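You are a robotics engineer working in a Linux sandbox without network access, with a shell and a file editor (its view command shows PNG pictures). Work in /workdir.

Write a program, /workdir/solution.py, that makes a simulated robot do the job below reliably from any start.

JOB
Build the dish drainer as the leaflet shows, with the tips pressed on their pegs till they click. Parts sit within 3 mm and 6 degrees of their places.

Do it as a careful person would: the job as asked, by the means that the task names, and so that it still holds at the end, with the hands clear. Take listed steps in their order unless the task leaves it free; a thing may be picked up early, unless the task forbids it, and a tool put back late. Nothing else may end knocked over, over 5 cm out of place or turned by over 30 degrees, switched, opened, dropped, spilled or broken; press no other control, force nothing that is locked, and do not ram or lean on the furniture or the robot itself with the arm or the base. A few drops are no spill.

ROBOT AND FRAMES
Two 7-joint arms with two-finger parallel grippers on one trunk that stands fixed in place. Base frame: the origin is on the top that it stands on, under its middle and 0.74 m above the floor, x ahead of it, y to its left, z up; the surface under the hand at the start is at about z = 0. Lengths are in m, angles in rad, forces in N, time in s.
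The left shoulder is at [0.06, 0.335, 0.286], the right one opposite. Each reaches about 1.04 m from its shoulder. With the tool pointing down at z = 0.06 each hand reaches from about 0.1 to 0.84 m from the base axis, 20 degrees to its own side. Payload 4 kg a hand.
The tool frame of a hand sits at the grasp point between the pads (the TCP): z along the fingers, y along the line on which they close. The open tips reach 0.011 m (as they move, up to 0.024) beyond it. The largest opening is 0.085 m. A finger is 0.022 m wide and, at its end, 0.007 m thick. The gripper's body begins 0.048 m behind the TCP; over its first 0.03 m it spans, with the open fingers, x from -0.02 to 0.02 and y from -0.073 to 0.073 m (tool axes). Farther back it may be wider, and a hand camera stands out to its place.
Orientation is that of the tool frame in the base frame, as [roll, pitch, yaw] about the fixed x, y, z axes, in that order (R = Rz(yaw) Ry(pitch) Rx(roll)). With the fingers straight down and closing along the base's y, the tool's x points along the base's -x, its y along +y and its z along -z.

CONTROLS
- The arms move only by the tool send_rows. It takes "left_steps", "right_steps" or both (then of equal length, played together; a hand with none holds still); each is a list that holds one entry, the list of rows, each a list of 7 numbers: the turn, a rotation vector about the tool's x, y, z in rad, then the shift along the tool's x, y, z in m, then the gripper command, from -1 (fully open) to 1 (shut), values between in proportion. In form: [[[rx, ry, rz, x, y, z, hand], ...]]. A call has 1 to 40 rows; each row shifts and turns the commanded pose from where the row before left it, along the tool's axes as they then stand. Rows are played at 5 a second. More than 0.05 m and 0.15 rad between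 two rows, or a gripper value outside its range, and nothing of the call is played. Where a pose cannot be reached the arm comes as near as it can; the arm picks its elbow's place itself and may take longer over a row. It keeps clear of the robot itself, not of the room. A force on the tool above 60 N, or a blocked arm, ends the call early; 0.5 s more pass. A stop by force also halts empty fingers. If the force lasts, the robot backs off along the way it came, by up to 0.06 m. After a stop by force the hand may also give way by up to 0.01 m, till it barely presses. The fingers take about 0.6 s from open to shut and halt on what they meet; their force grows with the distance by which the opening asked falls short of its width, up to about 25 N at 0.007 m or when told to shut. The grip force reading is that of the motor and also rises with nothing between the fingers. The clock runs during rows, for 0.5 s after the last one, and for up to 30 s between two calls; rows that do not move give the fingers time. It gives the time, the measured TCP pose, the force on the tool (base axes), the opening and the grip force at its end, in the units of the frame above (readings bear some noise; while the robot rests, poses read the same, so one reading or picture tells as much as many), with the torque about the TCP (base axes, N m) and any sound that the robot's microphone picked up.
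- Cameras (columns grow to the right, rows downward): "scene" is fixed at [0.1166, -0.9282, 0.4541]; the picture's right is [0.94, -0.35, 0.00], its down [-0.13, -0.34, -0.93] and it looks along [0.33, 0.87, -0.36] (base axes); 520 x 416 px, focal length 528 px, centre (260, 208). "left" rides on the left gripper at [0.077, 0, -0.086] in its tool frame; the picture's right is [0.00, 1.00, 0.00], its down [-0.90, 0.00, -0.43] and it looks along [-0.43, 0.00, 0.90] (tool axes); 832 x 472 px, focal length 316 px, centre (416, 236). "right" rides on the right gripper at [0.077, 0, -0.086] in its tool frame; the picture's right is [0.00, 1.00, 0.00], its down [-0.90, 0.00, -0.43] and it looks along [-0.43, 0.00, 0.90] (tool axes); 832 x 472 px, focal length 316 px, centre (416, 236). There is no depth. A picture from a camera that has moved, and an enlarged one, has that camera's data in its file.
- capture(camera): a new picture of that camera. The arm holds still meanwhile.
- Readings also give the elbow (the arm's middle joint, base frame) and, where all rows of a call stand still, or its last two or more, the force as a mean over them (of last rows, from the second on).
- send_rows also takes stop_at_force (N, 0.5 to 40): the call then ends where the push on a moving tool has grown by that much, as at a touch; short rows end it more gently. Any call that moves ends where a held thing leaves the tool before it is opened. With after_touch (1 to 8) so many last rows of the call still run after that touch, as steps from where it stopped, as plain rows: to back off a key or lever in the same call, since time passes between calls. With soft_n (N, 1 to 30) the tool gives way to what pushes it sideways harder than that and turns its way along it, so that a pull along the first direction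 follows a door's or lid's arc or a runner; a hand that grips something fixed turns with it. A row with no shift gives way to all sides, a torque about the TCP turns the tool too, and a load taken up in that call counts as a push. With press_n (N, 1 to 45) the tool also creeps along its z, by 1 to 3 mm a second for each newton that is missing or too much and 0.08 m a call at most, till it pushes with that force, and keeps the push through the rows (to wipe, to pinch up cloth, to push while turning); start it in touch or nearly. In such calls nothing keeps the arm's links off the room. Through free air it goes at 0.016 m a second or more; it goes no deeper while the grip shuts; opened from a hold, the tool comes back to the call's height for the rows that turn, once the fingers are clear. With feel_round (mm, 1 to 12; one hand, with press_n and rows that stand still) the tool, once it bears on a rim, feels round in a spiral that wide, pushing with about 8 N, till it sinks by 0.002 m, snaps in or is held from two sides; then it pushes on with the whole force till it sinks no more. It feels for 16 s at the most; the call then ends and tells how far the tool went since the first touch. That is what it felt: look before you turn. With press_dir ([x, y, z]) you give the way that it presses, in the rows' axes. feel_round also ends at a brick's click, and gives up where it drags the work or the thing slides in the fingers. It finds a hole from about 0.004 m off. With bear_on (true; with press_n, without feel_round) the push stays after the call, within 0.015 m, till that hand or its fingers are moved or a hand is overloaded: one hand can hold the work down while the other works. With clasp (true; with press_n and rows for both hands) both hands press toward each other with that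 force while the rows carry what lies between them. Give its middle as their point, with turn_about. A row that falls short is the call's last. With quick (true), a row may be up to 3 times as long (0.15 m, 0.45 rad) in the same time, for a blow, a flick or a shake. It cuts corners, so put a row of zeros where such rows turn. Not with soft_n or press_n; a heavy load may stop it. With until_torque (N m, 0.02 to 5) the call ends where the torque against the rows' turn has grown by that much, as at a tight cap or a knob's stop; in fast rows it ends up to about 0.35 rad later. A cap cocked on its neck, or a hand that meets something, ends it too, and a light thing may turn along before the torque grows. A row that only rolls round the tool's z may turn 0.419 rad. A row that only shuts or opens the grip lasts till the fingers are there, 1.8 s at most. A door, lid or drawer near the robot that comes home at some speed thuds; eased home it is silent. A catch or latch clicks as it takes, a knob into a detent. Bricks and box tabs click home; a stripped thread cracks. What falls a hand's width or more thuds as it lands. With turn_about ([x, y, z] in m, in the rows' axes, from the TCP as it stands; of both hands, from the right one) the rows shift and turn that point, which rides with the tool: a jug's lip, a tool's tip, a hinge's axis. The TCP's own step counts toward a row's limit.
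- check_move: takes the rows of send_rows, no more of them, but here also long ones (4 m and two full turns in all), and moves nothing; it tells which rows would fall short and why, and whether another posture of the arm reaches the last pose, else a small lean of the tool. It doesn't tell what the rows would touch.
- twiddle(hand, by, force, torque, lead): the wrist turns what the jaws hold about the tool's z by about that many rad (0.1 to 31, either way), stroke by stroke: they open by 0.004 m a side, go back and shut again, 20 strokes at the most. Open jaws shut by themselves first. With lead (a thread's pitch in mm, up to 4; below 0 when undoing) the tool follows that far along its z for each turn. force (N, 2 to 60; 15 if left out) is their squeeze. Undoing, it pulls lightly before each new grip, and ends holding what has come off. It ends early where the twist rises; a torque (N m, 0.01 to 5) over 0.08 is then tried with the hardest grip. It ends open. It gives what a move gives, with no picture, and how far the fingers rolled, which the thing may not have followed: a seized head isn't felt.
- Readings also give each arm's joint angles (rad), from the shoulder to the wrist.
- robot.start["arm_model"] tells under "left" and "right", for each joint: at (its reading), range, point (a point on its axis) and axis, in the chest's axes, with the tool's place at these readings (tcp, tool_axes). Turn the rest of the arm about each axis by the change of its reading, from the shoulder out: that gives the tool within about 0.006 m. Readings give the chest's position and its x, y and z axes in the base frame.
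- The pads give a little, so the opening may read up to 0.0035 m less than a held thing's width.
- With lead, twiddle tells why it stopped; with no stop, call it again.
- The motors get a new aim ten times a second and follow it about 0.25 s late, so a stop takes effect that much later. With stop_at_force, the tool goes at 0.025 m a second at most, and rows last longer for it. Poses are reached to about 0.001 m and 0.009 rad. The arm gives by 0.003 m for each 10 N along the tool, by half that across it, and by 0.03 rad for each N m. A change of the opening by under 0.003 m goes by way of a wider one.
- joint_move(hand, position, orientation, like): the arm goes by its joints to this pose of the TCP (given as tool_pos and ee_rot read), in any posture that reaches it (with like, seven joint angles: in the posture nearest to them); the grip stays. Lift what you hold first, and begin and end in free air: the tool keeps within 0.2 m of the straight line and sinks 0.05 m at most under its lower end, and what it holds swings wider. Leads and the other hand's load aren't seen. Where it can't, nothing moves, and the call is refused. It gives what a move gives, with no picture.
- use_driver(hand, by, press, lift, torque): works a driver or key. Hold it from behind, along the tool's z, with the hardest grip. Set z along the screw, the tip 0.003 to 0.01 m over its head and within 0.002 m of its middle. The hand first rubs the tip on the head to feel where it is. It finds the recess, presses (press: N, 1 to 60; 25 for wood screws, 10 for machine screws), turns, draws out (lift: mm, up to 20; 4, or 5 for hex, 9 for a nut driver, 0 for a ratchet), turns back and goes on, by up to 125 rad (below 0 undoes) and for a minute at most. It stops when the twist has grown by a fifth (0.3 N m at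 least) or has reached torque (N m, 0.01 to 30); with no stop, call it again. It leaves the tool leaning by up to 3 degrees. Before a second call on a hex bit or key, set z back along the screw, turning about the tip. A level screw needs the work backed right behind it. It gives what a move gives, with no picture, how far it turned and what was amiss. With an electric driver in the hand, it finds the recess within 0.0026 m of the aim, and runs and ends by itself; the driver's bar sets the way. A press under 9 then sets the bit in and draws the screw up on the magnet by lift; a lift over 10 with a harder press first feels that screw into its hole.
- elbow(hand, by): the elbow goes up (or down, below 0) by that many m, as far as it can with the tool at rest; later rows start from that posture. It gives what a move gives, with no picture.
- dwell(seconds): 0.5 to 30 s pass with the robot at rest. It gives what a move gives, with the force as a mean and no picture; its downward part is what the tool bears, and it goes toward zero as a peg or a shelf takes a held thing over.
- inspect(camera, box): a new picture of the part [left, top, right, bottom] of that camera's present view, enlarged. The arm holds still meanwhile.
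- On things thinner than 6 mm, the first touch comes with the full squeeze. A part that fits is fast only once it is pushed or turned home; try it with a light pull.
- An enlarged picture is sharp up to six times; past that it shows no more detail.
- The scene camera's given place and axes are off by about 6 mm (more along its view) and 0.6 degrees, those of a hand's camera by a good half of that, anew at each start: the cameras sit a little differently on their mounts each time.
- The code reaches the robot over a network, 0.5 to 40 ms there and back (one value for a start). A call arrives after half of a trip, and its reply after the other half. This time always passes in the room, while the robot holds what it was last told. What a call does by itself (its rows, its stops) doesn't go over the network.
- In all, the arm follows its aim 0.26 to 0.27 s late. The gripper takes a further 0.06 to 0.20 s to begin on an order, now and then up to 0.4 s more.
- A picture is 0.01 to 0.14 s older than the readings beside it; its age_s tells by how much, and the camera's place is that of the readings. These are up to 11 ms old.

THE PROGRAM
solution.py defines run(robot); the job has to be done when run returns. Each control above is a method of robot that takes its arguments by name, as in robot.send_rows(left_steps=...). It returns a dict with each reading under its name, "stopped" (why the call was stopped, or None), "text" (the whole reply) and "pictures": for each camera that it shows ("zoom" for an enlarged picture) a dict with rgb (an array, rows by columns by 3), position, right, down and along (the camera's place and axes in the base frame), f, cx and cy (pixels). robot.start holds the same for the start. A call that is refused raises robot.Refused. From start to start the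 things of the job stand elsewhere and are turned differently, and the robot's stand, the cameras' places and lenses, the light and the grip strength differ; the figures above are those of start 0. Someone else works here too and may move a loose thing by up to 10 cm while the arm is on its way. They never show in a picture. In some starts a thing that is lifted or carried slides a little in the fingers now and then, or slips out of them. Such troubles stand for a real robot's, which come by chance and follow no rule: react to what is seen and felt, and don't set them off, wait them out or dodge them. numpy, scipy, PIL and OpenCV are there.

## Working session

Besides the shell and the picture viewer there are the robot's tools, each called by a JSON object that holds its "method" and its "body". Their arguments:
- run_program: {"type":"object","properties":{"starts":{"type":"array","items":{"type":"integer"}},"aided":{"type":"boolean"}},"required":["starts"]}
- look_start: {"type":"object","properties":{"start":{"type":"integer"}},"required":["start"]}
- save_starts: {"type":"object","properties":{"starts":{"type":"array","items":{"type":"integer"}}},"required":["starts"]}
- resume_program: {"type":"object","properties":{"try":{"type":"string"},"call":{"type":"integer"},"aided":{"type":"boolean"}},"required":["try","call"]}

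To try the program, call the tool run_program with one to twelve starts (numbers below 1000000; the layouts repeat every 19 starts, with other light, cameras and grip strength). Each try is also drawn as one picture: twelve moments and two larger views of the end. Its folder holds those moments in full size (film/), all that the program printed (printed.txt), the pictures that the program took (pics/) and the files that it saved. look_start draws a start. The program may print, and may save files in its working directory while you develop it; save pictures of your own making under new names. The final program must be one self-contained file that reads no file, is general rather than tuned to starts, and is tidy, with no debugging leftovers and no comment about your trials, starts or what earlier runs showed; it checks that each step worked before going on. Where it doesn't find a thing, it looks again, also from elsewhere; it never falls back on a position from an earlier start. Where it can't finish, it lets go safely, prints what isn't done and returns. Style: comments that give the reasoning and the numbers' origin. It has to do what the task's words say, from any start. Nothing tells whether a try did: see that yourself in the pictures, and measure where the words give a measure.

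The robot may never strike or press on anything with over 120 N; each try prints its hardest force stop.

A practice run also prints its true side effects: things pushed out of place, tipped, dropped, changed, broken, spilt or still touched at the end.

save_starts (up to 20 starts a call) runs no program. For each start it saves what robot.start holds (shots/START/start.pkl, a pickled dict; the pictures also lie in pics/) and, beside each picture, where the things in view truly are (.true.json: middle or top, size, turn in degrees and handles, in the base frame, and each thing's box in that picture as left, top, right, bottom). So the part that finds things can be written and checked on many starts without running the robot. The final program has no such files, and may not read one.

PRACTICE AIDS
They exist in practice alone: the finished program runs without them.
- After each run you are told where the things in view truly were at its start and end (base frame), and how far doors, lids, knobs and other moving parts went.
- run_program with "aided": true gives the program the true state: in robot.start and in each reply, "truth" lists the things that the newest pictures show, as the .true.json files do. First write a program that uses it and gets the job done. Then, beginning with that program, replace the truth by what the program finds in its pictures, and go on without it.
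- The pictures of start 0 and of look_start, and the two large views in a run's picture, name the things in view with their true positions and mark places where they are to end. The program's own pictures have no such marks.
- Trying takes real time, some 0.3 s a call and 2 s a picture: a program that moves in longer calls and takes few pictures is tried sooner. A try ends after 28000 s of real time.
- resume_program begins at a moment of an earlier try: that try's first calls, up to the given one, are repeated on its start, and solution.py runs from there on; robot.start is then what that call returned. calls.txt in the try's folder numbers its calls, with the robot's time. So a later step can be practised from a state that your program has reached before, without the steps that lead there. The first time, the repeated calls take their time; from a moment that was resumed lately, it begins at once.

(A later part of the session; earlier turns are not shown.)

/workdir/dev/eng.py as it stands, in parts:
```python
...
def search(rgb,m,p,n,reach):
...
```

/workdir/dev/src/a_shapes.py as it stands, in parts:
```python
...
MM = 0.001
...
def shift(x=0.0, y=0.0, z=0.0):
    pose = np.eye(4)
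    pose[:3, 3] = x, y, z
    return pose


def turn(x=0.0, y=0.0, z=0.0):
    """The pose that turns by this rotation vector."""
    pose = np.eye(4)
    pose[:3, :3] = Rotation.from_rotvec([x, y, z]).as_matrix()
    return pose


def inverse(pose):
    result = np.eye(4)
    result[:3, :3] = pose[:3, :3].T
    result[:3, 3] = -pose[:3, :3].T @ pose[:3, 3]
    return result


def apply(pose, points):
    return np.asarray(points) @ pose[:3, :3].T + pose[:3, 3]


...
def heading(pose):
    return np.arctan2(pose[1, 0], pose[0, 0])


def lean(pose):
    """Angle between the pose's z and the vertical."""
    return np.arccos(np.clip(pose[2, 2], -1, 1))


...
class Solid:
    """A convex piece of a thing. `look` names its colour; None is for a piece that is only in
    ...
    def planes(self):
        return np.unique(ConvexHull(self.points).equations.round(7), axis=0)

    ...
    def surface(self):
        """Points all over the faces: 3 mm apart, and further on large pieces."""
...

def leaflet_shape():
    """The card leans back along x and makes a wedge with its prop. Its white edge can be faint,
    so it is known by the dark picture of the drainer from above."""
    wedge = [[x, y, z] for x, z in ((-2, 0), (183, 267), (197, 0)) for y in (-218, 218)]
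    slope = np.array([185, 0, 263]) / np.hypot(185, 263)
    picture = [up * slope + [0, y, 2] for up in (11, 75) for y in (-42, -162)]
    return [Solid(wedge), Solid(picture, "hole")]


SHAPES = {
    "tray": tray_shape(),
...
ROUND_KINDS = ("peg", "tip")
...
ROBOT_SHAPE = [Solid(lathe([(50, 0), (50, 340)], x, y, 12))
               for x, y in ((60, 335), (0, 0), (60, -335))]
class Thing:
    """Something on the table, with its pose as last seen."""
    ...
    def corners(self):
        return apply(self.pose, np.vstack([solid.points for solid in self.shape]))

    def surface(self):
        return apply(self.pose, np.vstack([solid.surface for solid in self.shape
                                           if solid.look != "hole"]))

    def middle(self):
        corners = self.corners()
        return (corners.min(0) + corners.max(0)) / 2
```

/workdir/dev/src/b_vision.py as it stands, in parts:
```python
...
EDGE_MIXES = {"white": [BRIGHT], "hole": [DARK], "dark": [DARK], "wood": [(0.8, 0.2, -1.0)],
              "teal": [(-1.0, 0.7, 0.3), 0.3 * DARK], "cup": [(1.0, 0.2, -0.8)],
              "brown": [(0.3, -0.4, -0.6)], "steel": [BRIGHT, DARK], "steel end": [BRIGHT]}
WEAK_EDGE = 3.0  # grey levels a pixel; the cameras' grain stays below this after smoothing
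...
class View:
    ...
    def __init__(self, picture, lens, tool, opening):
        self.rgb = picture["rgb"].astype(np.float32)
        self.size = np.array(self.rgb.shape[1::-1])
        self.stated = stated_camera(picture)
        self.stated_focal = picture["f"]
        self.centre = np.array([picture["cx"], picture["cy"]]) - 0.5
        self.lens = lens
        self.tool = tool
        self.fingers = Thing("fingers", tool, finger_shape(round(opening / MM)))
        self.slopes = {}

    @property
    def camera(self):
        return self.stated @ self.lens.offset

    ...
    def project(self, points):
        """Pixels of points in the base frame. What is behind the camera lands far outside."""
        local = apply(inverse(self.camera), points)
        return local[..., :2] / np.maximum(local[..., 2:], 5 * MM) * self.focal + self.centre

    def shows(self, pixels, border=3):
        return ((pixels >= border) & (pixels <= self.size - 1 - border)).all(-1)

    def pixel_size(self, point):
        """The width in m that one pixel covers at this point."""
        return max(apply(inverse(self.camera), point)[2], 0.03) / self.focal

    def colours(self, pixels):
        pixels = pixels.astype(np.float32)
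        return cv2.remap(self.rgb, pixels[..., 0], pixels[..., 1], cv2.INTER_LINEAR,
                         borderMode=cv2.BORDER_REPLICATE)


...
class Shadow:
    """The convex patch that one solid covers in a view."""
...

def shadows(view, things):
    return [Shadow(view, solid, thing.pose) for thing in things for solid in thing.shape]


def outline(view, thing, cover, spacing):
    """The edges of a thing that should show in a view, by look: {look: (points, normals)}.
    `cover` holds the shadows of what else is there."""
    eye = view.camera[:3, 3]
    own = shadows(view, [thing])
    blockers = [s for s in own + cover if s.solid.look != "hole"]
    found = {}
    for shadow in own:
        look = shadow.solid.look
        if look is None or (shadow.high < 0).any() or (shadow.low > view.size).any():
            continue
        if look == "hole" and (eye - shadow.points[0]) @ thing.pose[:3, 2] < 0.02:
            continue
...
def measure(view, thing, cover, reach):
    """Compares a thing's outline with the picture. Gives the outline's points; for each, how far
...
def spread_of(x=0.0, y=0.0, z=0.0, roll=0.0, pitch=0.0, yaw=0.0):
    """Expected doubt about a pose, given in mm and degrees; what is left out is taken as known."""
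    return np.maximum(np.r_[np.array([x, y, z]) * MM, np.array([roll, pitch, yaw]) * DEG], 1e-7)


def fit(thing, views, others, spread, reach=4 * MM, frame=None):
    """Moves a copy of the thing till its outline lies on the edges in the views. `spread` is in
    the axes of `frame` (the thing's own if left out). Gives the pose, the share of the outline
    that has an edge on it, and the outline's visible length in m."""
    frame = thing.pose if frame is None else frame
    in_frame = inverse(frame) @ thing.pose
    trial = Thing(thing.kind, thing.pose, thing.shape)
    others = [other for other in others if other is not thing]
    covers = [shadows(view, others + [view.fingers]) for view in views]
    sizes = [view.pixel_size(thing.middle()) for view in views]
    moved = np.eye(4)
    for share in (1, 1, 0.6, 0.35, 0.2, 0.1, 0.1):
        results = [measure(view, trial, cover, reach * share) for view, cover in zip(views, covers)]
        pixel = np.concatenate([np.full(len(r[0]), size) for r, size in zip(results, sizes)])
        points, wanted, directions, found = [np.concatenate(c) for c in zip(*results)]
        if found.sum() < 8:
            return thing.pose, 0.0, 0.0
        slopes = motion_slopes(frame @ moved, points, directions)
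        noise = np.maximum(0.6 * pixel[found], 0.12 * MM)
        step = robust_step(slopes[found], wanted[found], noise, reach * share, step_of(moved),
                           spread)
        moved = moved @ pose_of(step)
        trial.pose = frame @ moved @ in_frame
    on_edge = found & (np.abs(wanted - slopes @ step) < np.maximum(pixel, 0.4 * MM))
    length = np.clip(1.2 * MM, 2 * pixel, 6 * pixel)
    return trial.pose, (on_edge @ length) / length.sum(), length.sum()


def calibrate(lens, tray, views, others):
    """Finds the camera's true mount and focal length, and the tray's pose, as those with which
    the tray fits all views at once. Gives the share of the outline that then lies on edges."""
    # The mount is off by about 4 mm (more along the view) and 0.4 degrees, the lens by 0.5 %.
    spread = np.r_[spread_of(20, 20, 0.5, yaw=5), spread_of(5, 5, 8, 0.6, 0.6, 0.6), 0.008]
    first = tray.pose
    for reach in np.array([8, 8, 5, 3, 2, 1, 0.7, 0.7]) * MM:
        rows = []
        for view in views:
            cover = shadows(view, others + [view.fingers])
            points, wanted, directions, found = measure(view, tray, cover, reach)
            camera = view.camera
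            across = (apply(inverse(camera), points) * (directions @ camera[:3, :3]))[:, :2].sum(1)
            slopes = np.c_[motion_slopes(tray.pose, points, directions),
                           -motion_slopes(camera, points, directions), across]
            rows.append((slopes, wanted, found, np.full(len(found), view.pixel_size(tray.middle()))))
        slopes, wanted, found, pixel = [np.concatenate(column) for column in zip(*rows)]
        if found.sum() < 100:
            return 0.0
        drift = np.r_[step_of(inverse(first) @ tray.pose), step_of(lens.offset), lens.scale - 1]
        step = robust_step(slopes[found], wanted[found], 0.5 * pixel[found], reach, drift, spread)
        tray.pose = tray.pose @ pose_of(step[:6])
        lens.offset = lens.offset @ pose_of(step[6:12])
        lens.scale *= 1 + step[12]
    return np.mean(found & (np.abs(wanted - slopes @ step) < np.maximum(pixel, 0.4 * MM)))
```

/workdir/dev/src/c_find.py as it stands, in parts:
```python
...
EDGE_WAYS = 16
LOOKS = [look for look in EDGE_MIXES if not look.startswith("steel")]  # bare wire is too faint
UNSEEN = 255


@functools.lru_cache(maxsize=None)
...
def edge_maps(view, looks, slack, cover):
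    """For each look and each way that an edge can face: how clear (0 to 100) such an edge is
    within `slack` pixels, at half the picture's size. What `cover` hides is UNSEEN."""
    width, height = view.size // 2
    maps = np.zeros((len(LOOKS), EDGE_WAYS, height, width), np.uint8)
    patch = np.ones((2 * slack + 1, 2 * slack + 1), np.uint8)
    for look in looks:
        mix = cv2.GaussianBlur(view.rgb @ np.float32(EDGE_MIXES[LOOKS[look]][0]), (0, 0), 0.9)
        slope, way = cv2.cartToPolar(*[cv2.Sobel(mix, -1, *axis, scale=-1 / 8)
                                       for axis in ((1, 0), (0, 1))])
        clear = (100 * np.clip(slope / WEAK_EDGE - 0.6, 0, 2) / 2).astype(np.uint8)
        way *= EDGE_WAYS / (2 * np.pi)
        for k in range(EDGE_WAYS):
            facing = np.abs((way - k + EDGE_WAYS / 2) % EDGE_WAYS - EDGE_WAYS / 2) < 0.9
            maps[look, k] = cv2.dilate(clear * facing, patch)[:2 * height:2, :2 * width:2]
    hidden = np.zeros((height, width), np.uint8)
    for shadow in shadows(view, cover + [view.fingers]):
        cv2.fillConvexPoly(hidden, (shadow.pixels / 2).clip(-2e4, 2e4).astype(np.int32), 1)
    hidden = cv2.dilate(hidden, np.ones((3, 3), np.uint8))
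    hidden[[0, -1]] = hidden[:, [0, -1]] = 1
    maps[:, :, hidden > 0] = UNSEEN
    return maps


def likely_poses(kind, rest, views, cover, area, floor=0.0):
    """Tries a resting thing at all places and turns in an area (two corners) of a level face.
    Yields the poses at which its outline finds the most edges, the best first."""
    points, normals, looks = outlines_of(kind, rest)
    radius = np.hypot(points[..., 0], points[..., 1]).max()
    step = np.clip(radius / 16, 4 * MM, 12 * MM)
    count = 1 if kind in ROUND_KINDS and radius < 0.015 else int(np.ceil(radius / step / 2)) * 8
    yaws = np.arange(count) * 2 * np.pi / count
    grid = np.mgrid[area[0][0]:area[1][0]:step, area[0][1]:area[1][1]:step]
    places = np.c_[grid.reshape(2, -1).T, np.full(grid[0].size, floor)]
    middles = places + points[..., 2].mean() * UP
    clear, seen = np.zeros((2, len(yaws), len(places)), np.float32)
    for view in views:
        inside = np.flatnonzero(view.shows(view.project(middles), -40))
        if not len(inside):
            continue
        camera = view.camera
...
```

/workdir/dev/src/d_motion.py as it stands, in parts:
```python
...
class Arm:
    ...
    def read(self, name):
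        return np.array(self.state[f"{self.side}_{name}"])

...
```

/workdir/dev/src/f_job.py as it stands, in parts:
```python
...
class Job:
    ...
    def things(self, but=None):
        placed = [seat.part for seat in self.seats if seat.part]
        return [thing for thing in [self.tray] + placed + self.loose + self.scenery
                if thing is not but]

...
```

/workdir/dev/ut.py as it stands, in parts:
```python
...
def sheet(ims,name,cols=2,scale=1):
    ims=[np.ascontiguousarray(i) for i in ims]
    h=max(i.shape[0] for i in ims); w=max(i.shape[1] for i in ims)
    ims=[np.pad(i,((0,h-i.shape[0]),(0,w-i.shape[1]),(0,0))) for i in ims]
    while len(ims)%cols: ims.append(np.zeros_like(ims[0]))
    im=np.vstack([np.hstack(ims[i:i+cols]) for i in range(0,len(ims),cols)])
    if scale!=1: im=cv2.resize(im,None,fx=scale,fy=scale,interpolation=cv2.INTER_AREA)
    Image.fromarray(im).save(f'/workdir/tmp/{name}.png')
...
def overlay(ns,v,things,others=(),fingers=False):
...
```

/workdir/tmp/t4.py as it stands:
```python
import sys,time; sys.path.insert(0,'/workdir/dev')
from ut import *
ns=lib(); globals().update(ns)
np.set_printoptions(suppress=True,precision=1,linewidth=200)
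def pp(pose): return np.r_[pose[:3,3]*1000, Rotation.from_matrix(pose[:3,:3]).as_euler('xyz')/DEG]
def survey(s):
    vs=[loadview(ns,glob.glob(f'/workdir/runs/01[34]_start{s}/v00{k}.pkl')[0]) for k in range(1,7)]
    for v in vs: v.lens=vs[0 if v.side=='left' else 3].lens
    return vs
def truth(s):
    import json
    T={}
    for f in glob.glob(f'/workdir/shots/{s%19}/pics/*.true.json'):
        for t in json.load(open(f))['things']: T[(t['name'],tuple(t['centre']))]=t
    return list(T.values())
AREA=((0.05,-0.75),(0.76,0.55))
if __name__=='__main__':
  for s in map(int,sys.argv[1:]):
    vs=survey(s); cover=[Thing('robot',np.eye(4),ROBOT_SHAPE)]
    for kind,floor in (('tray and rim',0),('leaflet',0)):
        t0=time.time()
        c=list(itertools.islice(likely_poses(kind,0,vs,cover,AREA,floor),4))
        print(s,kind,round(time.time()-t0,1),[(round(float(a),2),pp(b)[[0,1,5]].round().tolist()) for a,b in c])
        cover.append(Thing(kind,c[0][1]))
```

View /workdir/tmp/col.png

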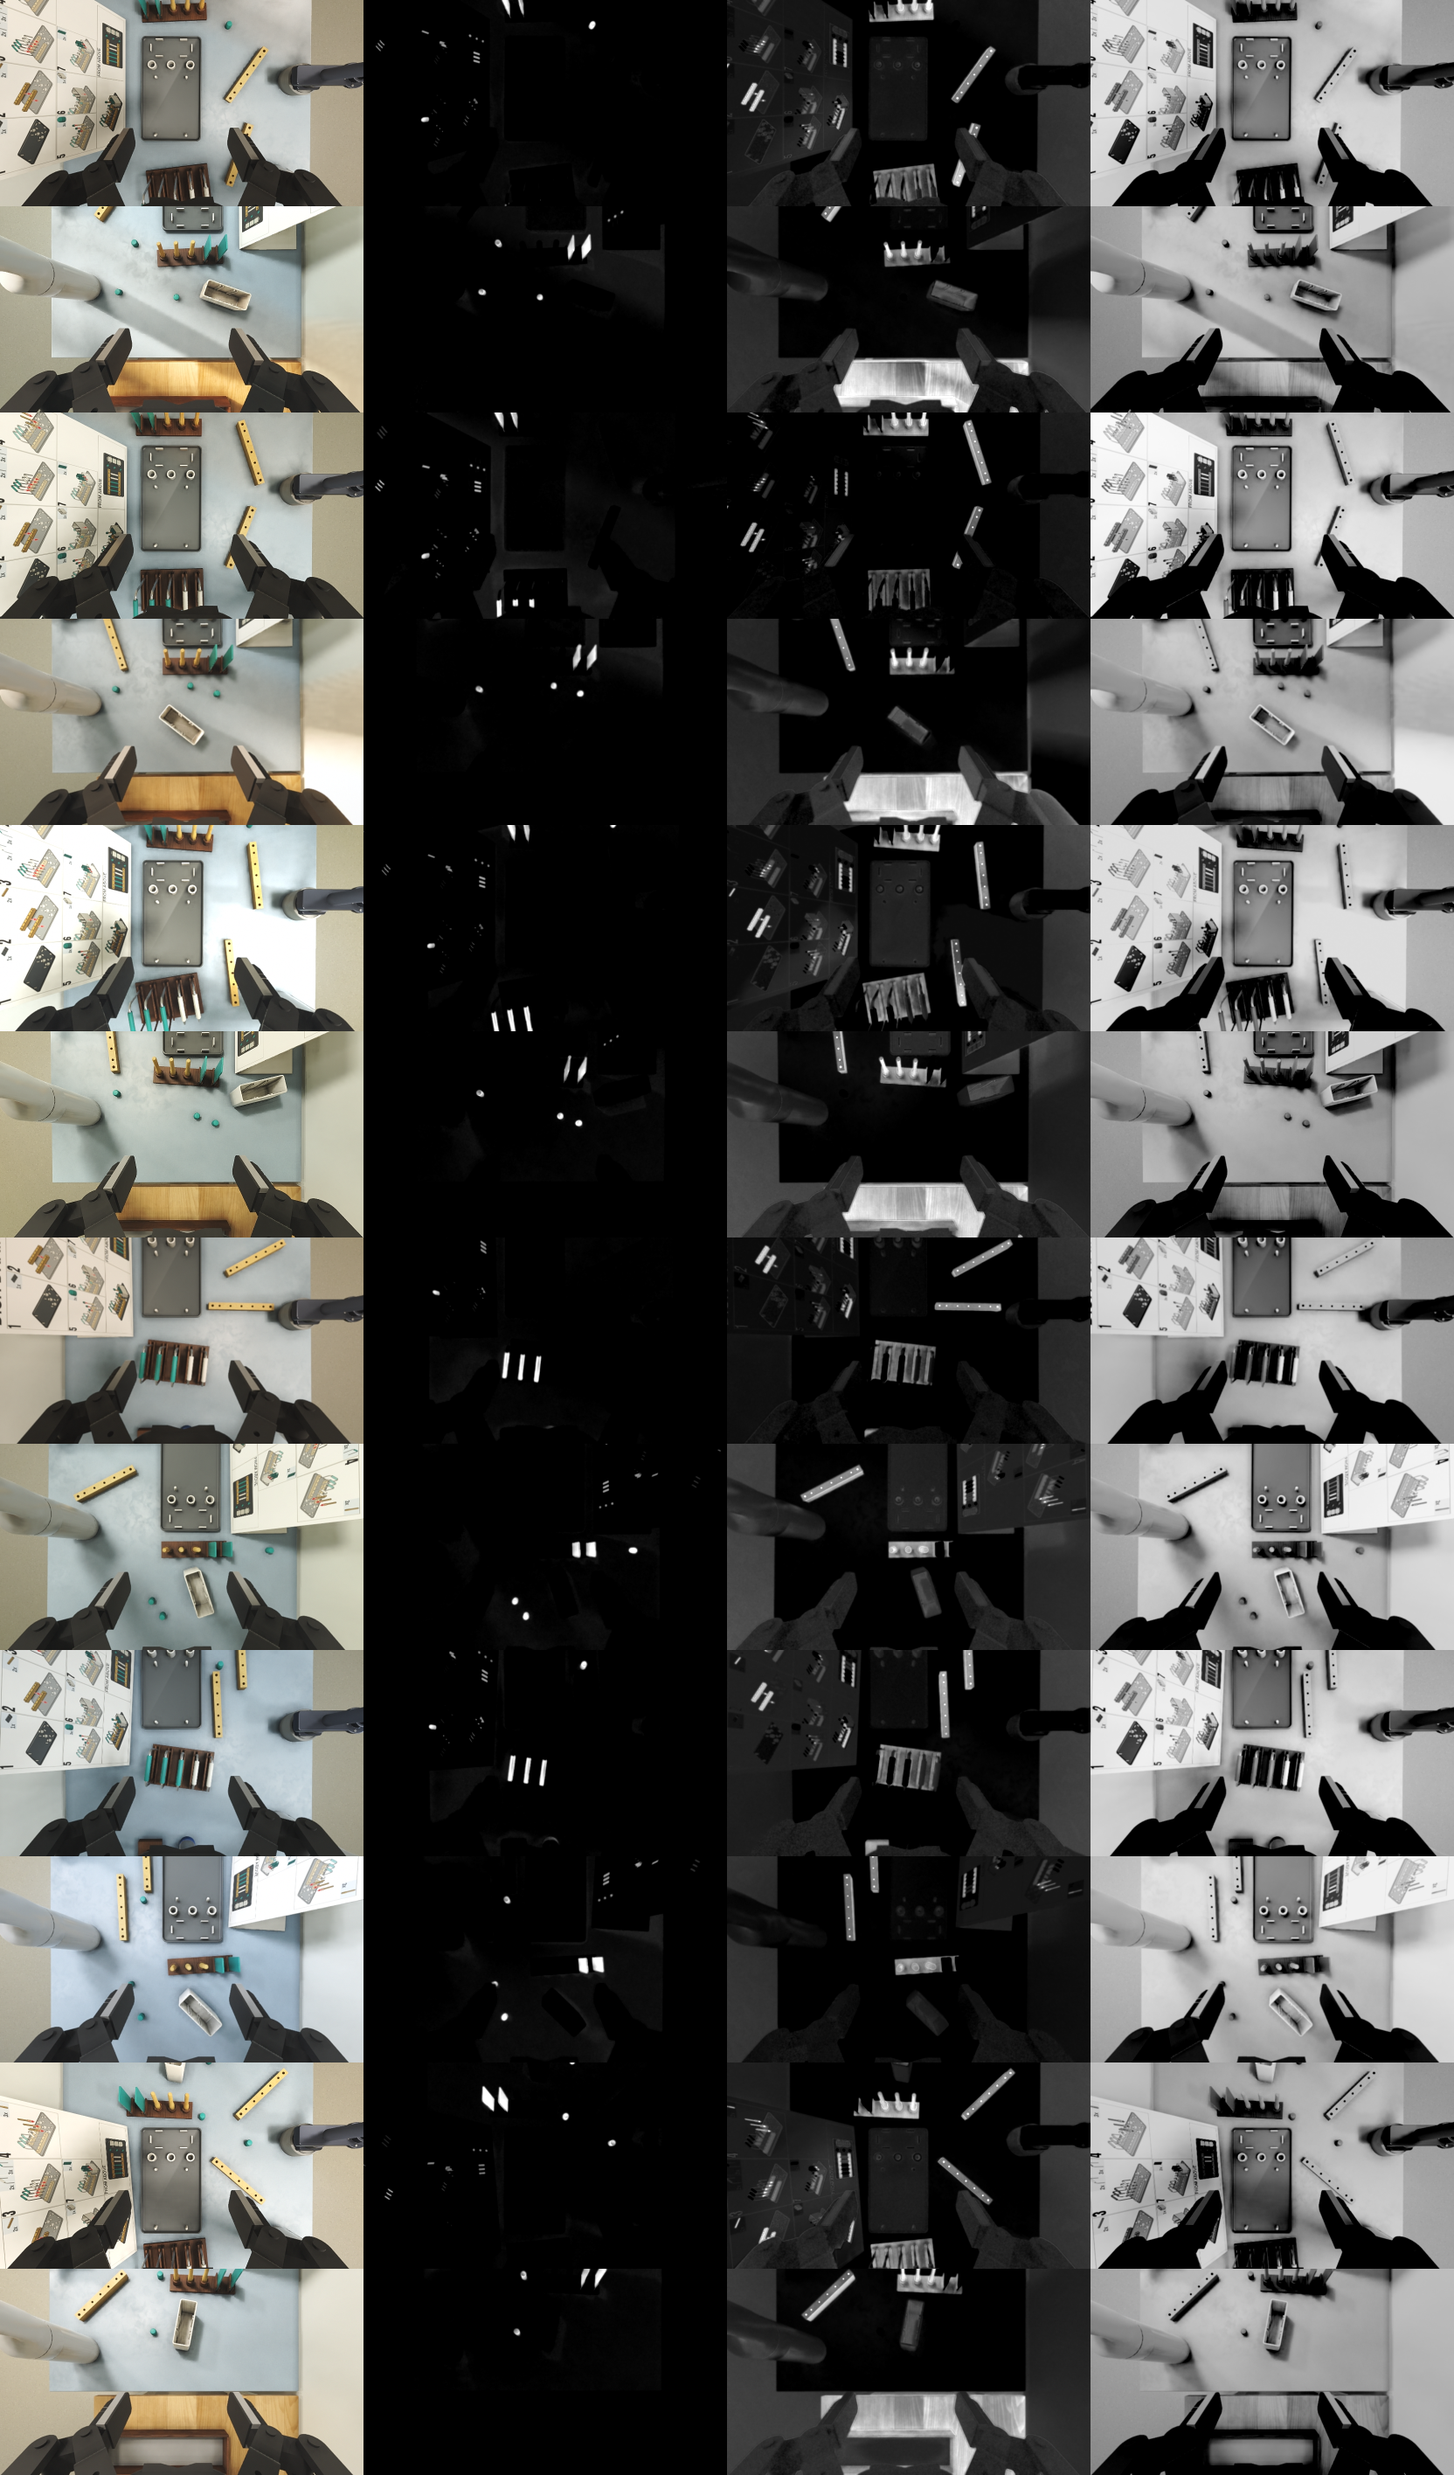

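```bash
cd /workdir/dev; python - <<'P'
s=open('src/a_shapes.py').read()
a=s.index('def leaflet_shape'); b=s.index('SHAPES = {')
s=s[:a]+'''def leaflet_shape():
    """The card leans back along x and makes a wedge with its prop. Its white edge can be faint,
    so the dark picture of the drainer from above helps to know it."""
    slope = np.array([185, 0, 263]) / np.hypot(185, 263)
    card = [[x, y, z] for x, z in ((0, 2), (185, 265), (188, 263), (3, 0)) for y in (-212, 212)]
    picture = [up * slope + [0, y, 2] for up in (11, 75) for y in (-42, -162)]
    return [Solid(card, "cup"), Solid(picture, "hole"), Solid(card + [[193, -212, 0], [193, 212, 0]])]


'''+s[b:]
open('src/a_shapes.py','w').write(s)
s=open('src/c_find.py').read()
s=s.replace('''LOOKS = [look for look in EDGE_MIXES if not look.startswith("steel")]  # bare wire is too faint
''','''# Ratios of colours don't change with light and shade. For each look, the mix of the logarithms of
# red, green and blue that drops by about 1 where one leaves it. Bare wire is too faint to search.
LOG_MIXES = {"teal": (-1.4, 1.4, 0), "wood": (0.6, 1.4, -2.0), "brown": (2.4, -2.4, 0),
             "cup": (6.0, 0, -6.0), "white": (0.6, 0.6, 0.3), "hole": (-0.4, -0.4, -0.2),
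             "dark": (-0.6, -0.6, -0.6)}
LOOKS = list(LOG_MIXES)
''')
s=s.replace('''    for look in looks:
        mix = cv2.GaussianBlur(view.rgb @ np.float32(EDGE_MIXES[LOOKS[look]][0]), (0, 0), 0.9)
''','''    logarithms = np.log(cv2.GaussianBlur(view.rgb, (0, 0), 0.9) + 15)
    for look in looks:
        mix = logarithms @ np.float32(LOG_MIXES[LOOKS[look]])
''')
s=s.replace("np.clip(slope / WEAK_EDGE - 0.6, 0, 2) / 2","np.clip((slope - 0.05) / 0.12, 0, 1)")
s=s.replace('''    step = np.clip(radius / 16, 4 * MM, 12 * MM)
    count = 1 if kind in ROUND_KINDS and radius < 0.015 else int(np.ceil(radius / step / 2)) * 8
    yaws = np.arange(count) * 2 * np.pi / count
''','''    step = 4 * MM + radius / 30
    count = 1 if kind in ROUND_KINDS and radius < 0.012 else int(np.ceil(2 * radius / step))
    halves = 2 if rest or kind in ("leaflet", "tray and rim") else 1  # the others are symmetric
    yaws = np.arange(count * halves) * np.pi / count
''')
open('src/c_find.py','w').write(s)
P
cat > ../tmp/t7.py <<'P'
exec(open('/workdir/tmp/t4.py').read().split("if __name__")[0])
for s in map(int,sys.argv[1:]):
    vs=survey(s); cover=[Thing('robot',np.eye(4),ROBOT_SHAPE)]
    for kind,floor,n in (('tray and rim',0,1),('leaflet',0,1),('rail',0,2),('cup',0,1),('tall hoop',.008,3),('low hoop',.008,2),('divider',.008,2),('peg',.008,3),('tip',0,3),('hoop holder',0,1),('peg holder',0,1)):
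        t0=time.time()
        c=list(itertools.islice(likely_poses(kind,0,vs,cover,AREA,floor),n+2))
        print(s,kind,round(time.time()-t0,1),' '.join(('| ' if i==n else '')+'%.2f(%d %d %d)'%(a,*pp(b)[[0,1,5]]) for i,(a,b) in enumerate(c)))
        cover+=[Thing(kind,p) for _,p in c[:n]]
        if kind=='tray and rim':
            tray=Thing('tray',c[0][1])
            print('  cal',[round(calibrate(vs[k].lens,tray,vs[k:k+3],[]),2) for k in (0,3)],pp(tray.pose))
P
python ../tmp/t7.py 19 25 28
```

```text
19 tray and rim 6.5 0.85(419 30 -90) | 0.51(408 136 89) 0.51(419 41 89)
  cal [np.float64(0.87), np.float64(0.8)] [414.5  32.4  -0.    0.   -0.  -90. ]
19 leaflet 4.2 0.60(577 12 0) | 0.57(635 -201 171) 0.56(307 94 0)
19 rail 4.5 0.86(163 -14 55) 0.82(186 251 74) | 0.61(148 -44 55) 0.61(178 220 68)
19 cup 4.5 0.75(501 -361 163) | 0.73(444 365 98) 0.69(400 358 98)
19 tall hoop 3.7 0.80(428 370 89) 0.80(433 365 102) 0.80(387 365 102) | 0.80(387 360 102) 0.79(474 376 102)
19 low hoop 4.3 0.80(346 355 89) 0.76(305 350 102) | 0.75(346 335 102) 0.74(305 330 102)
19 divider 2.8 0.85(454 -228 100) 0.82(501 -223 100) | 0.56(397 373 100) 0.48(487 364 100)
19 peg 1.6 0.77(318 -233 0) 0.76(408 -229 0) 0.75(361 -229 0) | 0.43(463 316 0) 0.43(224 56 0)
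19 tip 1.6 0.87(223 -184 0) 0.81(363 -362 0) 0.72(167 -345 0) | 0.46(493 424 0) 0.42(389 411 0)
19 hoop holder 3.0 0.76(384 361 98) | 0.52(417 401 5) 0.49(401 -186 92)
19 peg holder 2.9 0.79(408 -228 89) | 0.54(423 -726 89) 0.51(337 -228 89)
25 tray and rim 4.7 0.80(408 30 -90) | 0.61(419 146 89) 0.50(450 -138 0)
  cal [np.float64(0.84), np.float64(0.78)] [414.5  32.    0.   -0.   -0.  -90.1]
25 leaflet 3.8 0.66(542 12 0) | 0.57(564 225 -148) 0.54(576 156 -171)
25 rail 3.8 0.83(148 -90 93) 0.83(224 220 99) | 0.66(148 -120 93) 0.62(156 -158 99)
25 cup 3.7 0.74(476 321 89) | 0.71(438 315 98) 0.69(607 -273 8)
25 tall hoop 2.8 0.84(510 324 102) 0.81(423 304 102) 0.59(433 -197 89) | 0.58(469 -243 77) 0.58(433 -238 77)
25 low hoop 3.1 0.82(341 294 102) 0.81(382 299 102) | 0.77(387 283 102) 0.67(418 294 102)
25 divider 2.5 0.84(487 -218 80) 0.60(440 -213 100) | 0.36(430 326 100) 0.33(468 -195 160)
25 peg 1.5 0.77(348 -208 0) 0.77(395 -208 0) 0.76(301 -208 0) | 0.28(344 252 0) 0.28(340 235 0)
25 tip 1.6 0.85(428 -345 0) 0.82(489 -367 0) 0.73(158 -267 0) | 0.29(493 -215 0) 0.29(432 345 0)
25 hoop holder 3.1 0.76(425 312 98) | 0.57(393 271 11) 0.49(393 -169 87)
25 peg holder 2.8 0.78(392 -212 84) | 0.53(454 -220 84) 0.50(322 -205 84)
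28 tray and rim 4.4 0.86(419 -169 -90) | 0.56(419 -169 89) 0.55(419 -222 -90)
  cal [np.float64(0.82), np.float64(0.81)] [ 414.9 -170.6   -0.    -0.    -0.   -90. ]
28 leaflet 3.8 0.66(554 -147 4) | 0.52(241 -110 -54) 0.52(612 -137 -171)
28 rail 4.0 0.82(133 -196 31) 0.70(186 -29 0) | 0.63(163 -181 31) 0.62(110 -211 31)
28 cup 3.9 0.78(394 -405 0) | 0.70(450 152 89) 0.69(444 -405 0)
28 tall hoop 2.7 0.87(403 155 89) 0.87(485 145 77) 0.86(444 150 77) | 0.47(464 -386 89) 0.42(321 -555 128)
28 low hoop 2.9 0.88(357 161 77) 0.83(316 166 89) | 0.73(413 -529 115) 0.72(398 145 89)
28 divider 2.4 0.79(520 -402 100) 0.74(477 -406 80) | 0.63(397 138 80) 0.47(412 157 80)
28 peg 1.4 0.34(387 146 0) 0.31(387 158 0) 0.31(361 146 0) | 0.30(335 -425 0) 0.30(468 -387 0)
28 tip 1.2 0.80(680 -406 0) 0.80(289 -580 0) 0.79(323 -628 0) | 0.46(537 -423 0) 0.33(497 -423 0)
28 hoop holder 3.0 0.76(401 156 81) | 0.46(458 148 81) 0.45(425 116 174)
28 peg holder 3.1 0.51(423 -399 89) | 0.37(392 113 84) 0.30(345 -329 0)
```

```bash
cd /workdir/dev; python - <<'P'
s=open('src/c_find.py').read()
s+='''

def clarity(thing, views, others):
    """How well the colours drop across the thing's outline: 1 at best, 0 by chance. An outline
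    of which little shows counts less."""
    drops = [np.zeros(15)]
    for view in views:
        cover = shadows(view, [other for other in others if other is not thing] + [view.fingers])
        gap = max(1.7, 0.7 * MM / view.pixel_size(thing.middle()))
        for look, (points, normals) in outline(view, thing, cover, gap).items():
            if look in LOG_MIXES:
                sides = view.project(points)[:, None] + normals[:, None] * [[-gap], [gap]]
                inside, outside = np.log(view.colours(sides) + 15).swapaxes(0, 1)
                drops.append(np.clip((inside - outside) @ LOG_MIXES[look] / 0.4, -1, 1))
    return np.concatenate(drops).mean()


def refit(thing, views, others, doubt_mm):
    """Fits a thing that rests as it is believed to. Parts in a holder may lean a little."""
    sway = 3 if thing.kind in SLIM_KINDS and lean(thing.pose) < 0.2 else 0
    spin = 0 if thing.kind in ROUND_KINDS and abs(thing.pose[2, 2]) > 0.9 else doubt_mm
    foot = shift(*thing.middle()[:2], thing.corners()[:, 2].min()) @ turn(z=heading(thing.pose))
    thing.pose = fit(thing, views, others, spread_of(doubt_mm, doubt_mm, 0.3, sway, 0, spin),
                     doubt_mm * MM, foot)[0]
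    return clarity(thing, views, others)


def find(kind, count, views, others, area, floor=0.0, rest=0):
    """Up to `count` things of a kind, besides the others that are known, with their clarities."""
    guesses = likely_poses(kind, rest, views, others, area, floor)
    found = []
    for score, pose in itertools.islice(guesses, 3 * count + 3):
        thing = Thing(kind, pose)
        found.append((refit(thing, views, others, 7), thing))
        thing.score = score  # LOG
    chosen = []
    for value, thing in sorted(found, key=lambda entry: -entry[0]):
        if all(np.linalg.norm(thing.middle() - other.middle()) > 0.015 for _, other in chosen):
            chosen.append((value, thing))
    return chosen
'''
s=s.replace('UNSEEN = 255\n','UNSEEN = 255\nSLIM_KINDS = ("low hoop", "tall hoop", "divider")\n')
open('src/c_find.py','w').write(s)
P
cat > ../tmp/t7.py <<'P'
exec(open('/workdir/tmp/t4.py').read().split("if __name__")[0])
NAMES={'drainer rail':'rail','tall plate hoop':'tall hoop','low plate hoop':'low hoop','glass peg':'peg','peg tip':'tip','cutlery cup':'cup','cup divider':'divider'}
for s in map(int,sys.argv[1:]):
    vs=survey(s); cover=[Thing('robot',np.eye(4),ROBOT_SHAPE)]; T=truth(s); t0=time.time(); line=[]
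    for kind,floor,n in (('tray and rim',0,1),('leaflet',0,1),('tall hoop',.008,3),('divider',.008,2),('tip',0,3),('rail',0,2),('peg',.008,3),('low hoop',.008,2),('hoop holder',0,1),('peg holder',0,1),('cup',0,1)):
        c=find(kind,n,vs,cover,AREA,floor)
        tt=[t['centre'] for t in T if NAMES.get(t['name'])==kind]
        err=max([min(np.hypot(*(th.middle()-t)[:2]) for t in tt) for _,th in c[:n]]) if len(tt)==n else -0.001
        line.append('%s %.2f/%.2f e%d'%(kind[:6],c[:n][-1][0],c[n][0] if len(c)>n else 0,err*1000))
        cover+=[t for _,t in c[:n]]
        if kind=='tray and rim':
            tray=Thing('tray',c[0][1].pose)
            for k in (0,3): calibrate(vs[k].lens,tray,vs[k:k+3],[])
    print(s,int(time.time()-t0),' | '.join(line),flush=True)
    pickle.dump([(t.kind,t.pose) for t in cover[1:]],open(f'/workdir/tmp/found{s}.pkl','wb'))
P
export OMP_NUM_THREADS=1; python ../tmp/t7.py 19 21 23 25 27 29 31 33 35 > ../tmp/a.txt & python ../tmp/t7.py 20 22 24 26 28 30 32 34 36 > ../tmp/b.txt; wait; cat ../tmp/a.txt ../tmp/b.txt | sort
```

```text
Still running in the background as job /tmp/bash_jobs.1000/f9d0c75acd29 (pid 3076).
```

```bash
cd /workdir; cat tmp/a.txt tmp/b.txt | sort
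```

```text
19 100 tray a 0.55/0.16 e-1 | leafle 0.53/0.30 e-1 | tall h 0.91/0.40 e0 | divide 0.88/0.79 e1 | tip 0.66/0.64 e610 | rail 0.96/0.65 e1 | peg 0.68/0.49 e2 | low ho 0.90/0.73 e0 | hoop h 0.95/0.43 e-1 | peg ho 0.87/0.68 e-1 | cup 0.69/0.27 e3
20 99 tray a 0.76/0.23 e-1 | leafle 0.37/0.19 e-1 | tall h 0.92/0.41 e1 | divide 0.84/0.72 e1 | tip 0.73/0.55 e1 | rail 0.95/0.75 e0 | peg 0.68/0.36 e2 | low ho 0.91/0.79 e1 | hoop h 0.97/0.58 e-1 | peg ho 0.89/0.81 e-1 | cup 0.86/0.30 e1
21 91 tray a 0.53/0.17 e-1 | leafle 0.55/0.09 e-1 | tall h 0.91/0.41 e1 | divide 0.89/0.78 e2 | tip 0.66/0.66 e-1 | rail 0.97/0.78 e-1 | peg 0.79/0.30 e0 | low ho 0.91/0.76 e0 | hoop h 0.97/0.55 e-1 | peg ho 0.92/0.86 e-1 | cup 0.57/0.47 e0
22 92 tray a 0.38/0.16 e-1 | leafle 0.51/0.08 e-1 | tall h 0.92/0.36 e1 | divide 0.77/0.74 e559 | tip 0.81/0.48 e1 | rail 0.97/0.71 e-1 | peg 0.69/0.47 e1 | low ho 0.92/0.73 e0 | hoop h 0.97/0.47 e-1 | peg ho 0.93/0.87 e-1 | cup 0.64/0.32 e0
23 88 tray a 0.62/0.22 e-1 | leafle 0.54/0.10 e-1 | tall h 0.92/0.45 e0 | divide 0.86/0.75 e1 | tip 0.81/0.51 e1 | rail 0.98/0.74 e1 | peg 0.79/0.38 e1 | low ho 0.93/0.67 e1 | hoop h 0.97/0.71 e-1 | peg ho 0.96/0.84 e-1 | cup 0.85/0.47 e0
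24 90 tray a 0.46/0.21 e-1 | leafle 0.73/0.12 e-1 | tall h 0.91/0.47 e1 | divide 0.92/0.73 e1 | tip 0.82/0.65 e1 | rail 0.97/0.75 e1 | peg 0.73/0.43 e0 | low ho 0.65/0.35 e1 | hoop h 0.93/0.46 e-1 | peg ho 0.94/0.85 e-1 | cup 0.88/0.39 e0
25 81 tray a 0.37/0.11 e-1 | leafle 0.53/0.10 e-1 | tall h 0.94/0.48 e0 | divide 0.90/0.69 e0 | tip 0.68/0.54 e1 | rail 0.97/0.73 e2 | peg 0.72/0.35 e2 | low ho 0.91/0.81 e1 | hoop h 0.95/0.40 e-1 | peg ho 0.88/0.66 e-1 | cup 0.77/0.24 e1
26 81 tray a 0.52/0.22 e-1 | leafle 0.35/0.15 e-1 | tall h 0.92/0.39 e1 | divide 0.89/0.83 e1 | tip 0.70/0.65 e612 | rail 0.71/0.42 e0 | peg 0.68/0.57 e1 | low ho 0.88/0.67 e0 | hoop h 0.96/0.54 e-1 | peg ho 0.86/0.56 e-1 | cup 0.76/0.51 e2
27 88 tray a 0.50/0.21 e-1 | leafle 0.46/0.14 e-1 | tall h 0.93/0.56 e1 | divide 0.92/0.51 e0 | tip 0.75/0.41 e1 | rail 0.98/0.76 e-1 | peg 0.70/0.35 e0 | low ho 0.83/0.82 e1 | hoop h 0.95/0.52 e-1 | peg ho 0.94/0.81 e-1 | cup 0.82/0.26 e1
28 88 tray a 0.53/0.17 e-1 | leafle 0.37/0.14 e-1 | tall h 0.88/0.38 e4 | divide 0.89/0.74 e2 | tip 0.78/0.57 e1 | rail 0.87/0.66 e2 | peg 0.47/0.33 e1 | low ho 0.86/0.52 e4 | hoop h 0.64/0.61 e-1 | peg ho 0.89/0.43 e-1 | cup 0.38/0.21 e685
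29 89 tray a 0.45/0.18 e-1 | leafle 0.52/0.08 e-1 | tall h 0.94/0.37 e0 | divide 0.88/0.64 e3 | tip 0.80/0.54 e0 | rail 0.97/0.68 e1 | peg 0.56/0.24 e0 | low ho 0.89/0.83 e0 | hoop h 0.97/0.65 e-1 | peg ho 0.95/0.76 e-1 | cup 0.84/0.51 e0
30 84 tray a 0.36/0.17 e-1 | leafle 0.37/0.14 e-1 | tall h 0.94/0.40 e1 | divide 0.89/0.81 e0 | tip 0.84/0.68 e1 | rail 0.97/0.77 e0 | peg 0.75/0.33 e1 | low ho 0.93/0.66 e0 | hoop h 0.97/0.48 e-1 | peg ho 0.94/0.74 e-1 | cup 0.83/0.40 e0
31 86 tray a 0.68/0.08 e-1 | leafle 0.52/0.27 e-1 | tall h 0.91/0.54 e2 | divide 0.83/0.41 e1 | tip 0.75/0.44 e2 | rail 0.72/0.67 e2 | peg 0.71/0.60 e1 | low ho 0.91/0.69 e1 | hoop h 0.96/0.64 e-1 | peg ho 0.78/0.59 e-1 | cup 0.79/0.24 e0
32 85 tray a 0.66/0.21 e-1 | leafle 0.52/0.11 e-1 | tall h 0.91/0.36 e2 | divide 0.87/0.70 e2 | tip 0.74/0.54 e1 | rail 0.97/0.65 e1 | peg 0.37/0.37 e59 | low ho 0.90/0.83 e1 | hoop h 0.87/0.29 e-1 | peg ho 0.92/0.75 e-1 | cup 0.82/0.70 e0
```

```bash
cd /workdir/dev; kill -- -$(cat /tmp/bash_jobs.1000/f9d0c75acd29/pid) 2>/dev/null; python - <<'P'
s=open('src/b_vision.py').read()
s=s.replace('''def shadows(view, things):
    return [Shadow(view, solid, thing.pose) for thing in things for solid in thing.shape]
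''','''def shadows(view, things):
    return [Shadow(view, solid, thing.pose) for thing in things for solid in thing.shape]


def cover_of(view, thing, others):
    """The shadows of the fingers and of other things that come near this thing in a view."""
    pixels = view.project(thing.corners())
    margin = 0.015 / view.pixel_size(thing.middle())
    low, high = pixels.min(0) - margin, pixels.max(0) + margin
    near = []
    for other in others + [view.fingers]:
        pixels = view.project(other.corners())
        if other is not thing and (pixels.max(0) > low).all() and (pixels.min(0) < high).all():
            near += [s for s in shadows(view, [other]) if (s.high > low).all() and (s.low < high).all()]
    return near
''')
s=s.replace('''    others = [other for other in others if other is not thing]
    covers = [shadows(view, others + [view.fingers]) for view in views]
''','''    covers = [cover_of(view, thing, others) for view in views]
''')
s=s.replace('''            cover = shadows(view, others + [view.fingers])
            points, wanted, directions, found = measure(view, tray, cover, reach)''','''            cover = cover_of(view, tray, others)
            points, wanted, directions, found = measure(view, tray, cover, reach)''')
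s=s.replace("        self.slopes = {}\n","")
open('src/b_vision.py','w').write(s)
s=open('src/c_find.py').read()
a=s.index('def clarity')
s=s[:a]+'''def clarity(thing, views, others):
    """How well the colours drop across the thing's outline: 1 at best, 0 by chance. What is
    hidden of the outline counts a little against it."""
    drops, whole = [np.zeros(10)], 0
    for view in views:
        gap = max(1.7, 0.7 * MM / view.pixel_size(thing.middle()))
        whole += sum(len(points) for look, (points, _) in outline(view, thing, [], gap).items()
                     if look in LOG_MIXES)
        for look, (points, normals) in outline(view, thing, cover_of(view, thing, others), gap).items():
            if look in LOG_MIXES:
                sides = view.project(points)[:, None] + normals[:, None] * [[-gap], [gap]]
                inside, outside = np.log(view.colours(sides) + 15).swapaxes(0, 1)
                drops.append(np.clip((inside - outside) @ LOG_MIXES[look] / 0.4, -1, 1))
    drops = np.concatenate(drops)
    return drops.sum() / max(len(drops), 0.6 * whole)


def best_views(thing, views):
    """The three nearest views in which the fingers don't hide the thing's middle."""
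    middle = thing.middle()[None]
    free = [view for view in views if view.shows(view.project(middle), 10)[0] and not any(
        shadow.covers(view.project(middle), 0)[0] for shadow in shadows(view, [view.fingers]))]
    return sorted(free or views, key=lambda view: np.linalg.norm(view.camera[:3, 3] - middle))[:3]


def refit(thing, views, others, doubt_mm):
    """Fits a thing that rests as it is believed to, and gives its clarity then. Parts in a
    holder may lean a little."""
    views = best_views(thing, views)
    sway = 3 if thing.kind in SLIM_KINDS and lean(thing.pose) < 0.2 else 0
    spin = 0 if thing.kind in ROUND_KINDS and abs(thing.pose[2, 2]) > 0.9 else doubt_mm
    foot = shift(*thing.middle()[:2], thing.corners()[:, 2].min()) @ turn(z=heading(thing.pose))
    thing.pose = fit(thing, views, others, spread_of(doubt_mm, doubt_mm, 0.3, sway, 0, spin),
                     doubt_mm * MM, foot)[0]
    return clarity(thing, views, others)


def overlaps(thing, others):
    """Whether a tenth of the thing would be well inside other things."""
    points = thing.surface()
    inside = np.zeros(len(points), bool)
    for other in others:
        local = apply(inverse(other.pose), points)
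        for solid in other.shape:
            if solid.look != "hole" and np.linalg.norm(local - solid.centre, axis=1).min() < solid.radius:
                inside |= (local @ solid.planes[:, :3].T + solid.planes[:, 3]).max(1) < -MM
    return inside.mean() > 0.1


def find(kind, count, views, others, area, floor=0.0, rest=0):
    """Up to `count` things of a kind, besides the others that are known, with their clarities."""
    guesses = likely_poses(kind, rest, views, [other for other in others if other.kind not in HOLDERS or not floor], area, floor)
    found = []
    for score, pose in itertools.islice(guesses, 2 * count + 4):
        thing = Thing(kind, pose)
        thing.score = score  # LOG
        if any(np.linalg.norm(thing.middle() - other.middle()) < 0.02 for _, other in found):
            continue
        value = refit(thing, views, others + [t for v, t in found if v > 0.6], 7)
        if not overlaps(thing, [other for other in others if other.kind not in HOLDERS or not floor] + [t for v, t in found if v > value]):
            found.append((value, thing))
    return sorted(found, key=lambda entry: -entry[0])


def area_round(points, margin):
    return points[:, :2].min(0) - margin, points[:, :2].max(0) + margin
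'''
s=s.replace('UNSEEN = 255\n','UNSEEN = 255\nHOLDERS = ("hoop holder", "peg holder")\n')
open('src/c_find.py','w').write(s)
s=open('../tmp/t7.py').read()
s=s.replace("(('tray and rim',0,1),('leaflet',0,1),('tall hoop',.008,3),('divider',.008,2),('tip',0,3),('rail',0,2),('peg',.008,3),('low hoop',.008,2),('hoop holder',0,1),('peg holder',0,1),('cup',0,1))","(('tray and rim',0,1),('leaflet',0,1),('hoop holder',0,1),('peg holder',0,1),('tall hoop',.008,3),('low hoop',.008,2),('divider',.008,2),('peg',.008,3),('rail',0,2),('cup',0,1),('tip',0,3))")
s=s.replace("c=find(kind,n,vs,cover,AREA,floor)","c=find(kind,n,vs,cover,area_round(cover[3 if 'hoop' in kind else 4].corners(),0) if floor else AREA,floor)")
open('../tmp/t7.py','w').write(s)
P
export OMP_NUM_THREADS=1; python -m cProfile -s cumtime ../tmp/t7.py 28 | head -40 | cut -c1-330
```

```text
28 66 tray a 0.45/0.25 e-1 | leafle 0.43/0.09 e-1 | hoop h 0.69/0.38 e-1 | peg ho 0.82/0.67 e-1 | tall h 0.90/0.23 e4 | low ho 0.88/0.70 e4 | divide 0.90/0.39 e1 | peg 0.39/0.39 e1 | rail 0.89/0.70 e2 | cup 0.84/0.00 e0 | tip 0.83/0.29 e1
         7138974 function calls (7123334 primitive calls) in 68.256 seconds

   Ordered by: cumulative time

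   ncalls  tottime  percall  cumtime  percall filename:lineno(function)
    406/1    0.084    0.000   68.261   68.261 {built-in method builtins.exec}
        1    0.032    0.032   68.261   68.261 t7.py:1(<module>)
       11    0.004    0.000   65.342    5.940 <string>:723(find)
       95   10.180    0.107   34.429    0.362 <string>:626(likely_poses)
       77    0.012    0.000   27.703    0.360 <string>:699(refit)
     2868    3.583    0.001   24.642    0.009 <string>:403(outline)
       77    0.102    0.001   21.811    0.283 <string>:497(fit)
     1416    0.262    0.000   19.036    0.013 <string>:453(measure)
       56   10.937    0.195   13.263    0.237 <string>:601(edge_maps)
     4066    0.114    0.000    9.400    0.002 <string>:386(shadows)
    27917    1.991    0.000    9.286    0.000 <string>:348(__init__)
       11    0.183    0.017    7.414    0.674 <string>:580(outlines_of)
   717521    5.944    0.000    5.944    0.000 {method 'reduce' of 'numpy.ufunc' objects}
       77    0.051    0.001    5.057    0.066 <string>:674(clarity)
    52996    1.498    0.000    4.514    0.000 <string>:320(project)
    21818    1.986    0.000    4.281    0.000 <string>:372(in_front_of)
       58    0.010    0.000    3.767    0.065 __init__.py:1(<module>)
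    15289    1.303    0.000    3.568    0.000 <string>:359(rim)
       77    0.388    0.005    3.146    0.041 <string>:711(overlaps)
      444    0.095    0.000    3.049    0.007 <string>:390(cover_of)
     2433    0.866    0.000    2.976    0.001 <string>:434(find_edges)
    81265    1.773    0.000    2.776    0.000 <string>:44(inverse)
    61479    1.484    0.000    2.728    0.000 <string>:368(covers)
    48429    1.967    0.000    2.686    0.000 _index_tricks_impl.py:344(__getitem__)
    43206    1.892    0.000    2.571    0.000 numeric.py:1219(roll)
   391924    0.488    0.000    2.322    0.000 {method 'any' of 'numpy.ndarray' objects}
   139063    2.214    0.000    2.274    0.000 <string>:51(apply)
      118    0.002    0.000    1.925    0.016 functools.py:1009(__get__)
   396426    0.263    0.000    1.868    0.000 _methods.py:57(_any)
       77    0.001    0.000    1.866    0.024 <string>:268(surface)
       57    0.389    0.007    1.851    0.032 <string>:103(surface)
   144030    0.217    0.000    1.814    0.000 {method 'max' of 'numpy.ndarray' objects}
        1    0.002    0.002    1.743    1.743 <string>:1(<module>)
    70683    0.116    0.000    1.692    0.000 {method 'sum' of 'numpy.ndarray' objects}
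```

```bash
cd /workdir/dev; python - <<'P'
s=open('src/c_find.py').read()
s=s.replace('''        way *= EDGE_WAYS / (2 * np.pi)
        for k in range(EDGE_WAYS):
            facing = np.abs((way - k + EDGE_WAYS / 2) % EDGE_WAYS - EDGE_WAYS / 2) < 0.9
            maps''','''        way = (way * (EDGE_WAYS / (2 * np.pi))).astype(np.uint8) % EDGE_WAYS
        for k in range(EDGE_WAYS):
            facing = (way == k) | (way == (k - 1) % EDGE_WAYS)
            maps''')
s=s.replace("    maps[:, :, hidden > 0] = UNSEEN\n","    maps[looks] |= hidden * np.uint8(UNSEEN)\n")
open('src/c_find.py','w').write(s)
P
cat > ../tmp/t8.py <<'P'
exec(open('/workdir/tmp/t4.py').read().split("if __name__")[0])
ims=[]
for s in (28,):
    vs=survey(s); th=[Thing(k,p) for k,p in pickle.load(open(f'/workdir/tmp/found{s}.pkl','rb'))]
    tray=Thing('tray',th[0].pose)
    for k in (0,3): calibrate(vs[k].lens,tray,vs[k:k+3],[])
    for name,ks in (('peg holder',(3,4,5)),('hoop holder',(0,1,2))):
      h=[t for t in th if t.kind==name][0]
      for k in ks:
        v=vs[k]; c=v.project(h.middle()).astype(int)
        for im in (v.rgb.astype(np.uint8),overlay(ns,v,th[1:])):
            im=np.pad(im,((100,100),(100,100),(0,0)))[c[1]+30:c[1]+170,c[0]:c[0]+200]
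            ims.append(cv2.resize(im,None,fx=2,fy=2,interpolation=cv2.INTER_NEAREST))
sheet(ims,'o',4)
P
python ../tmp/t8.py
```

```text
(no output)
```

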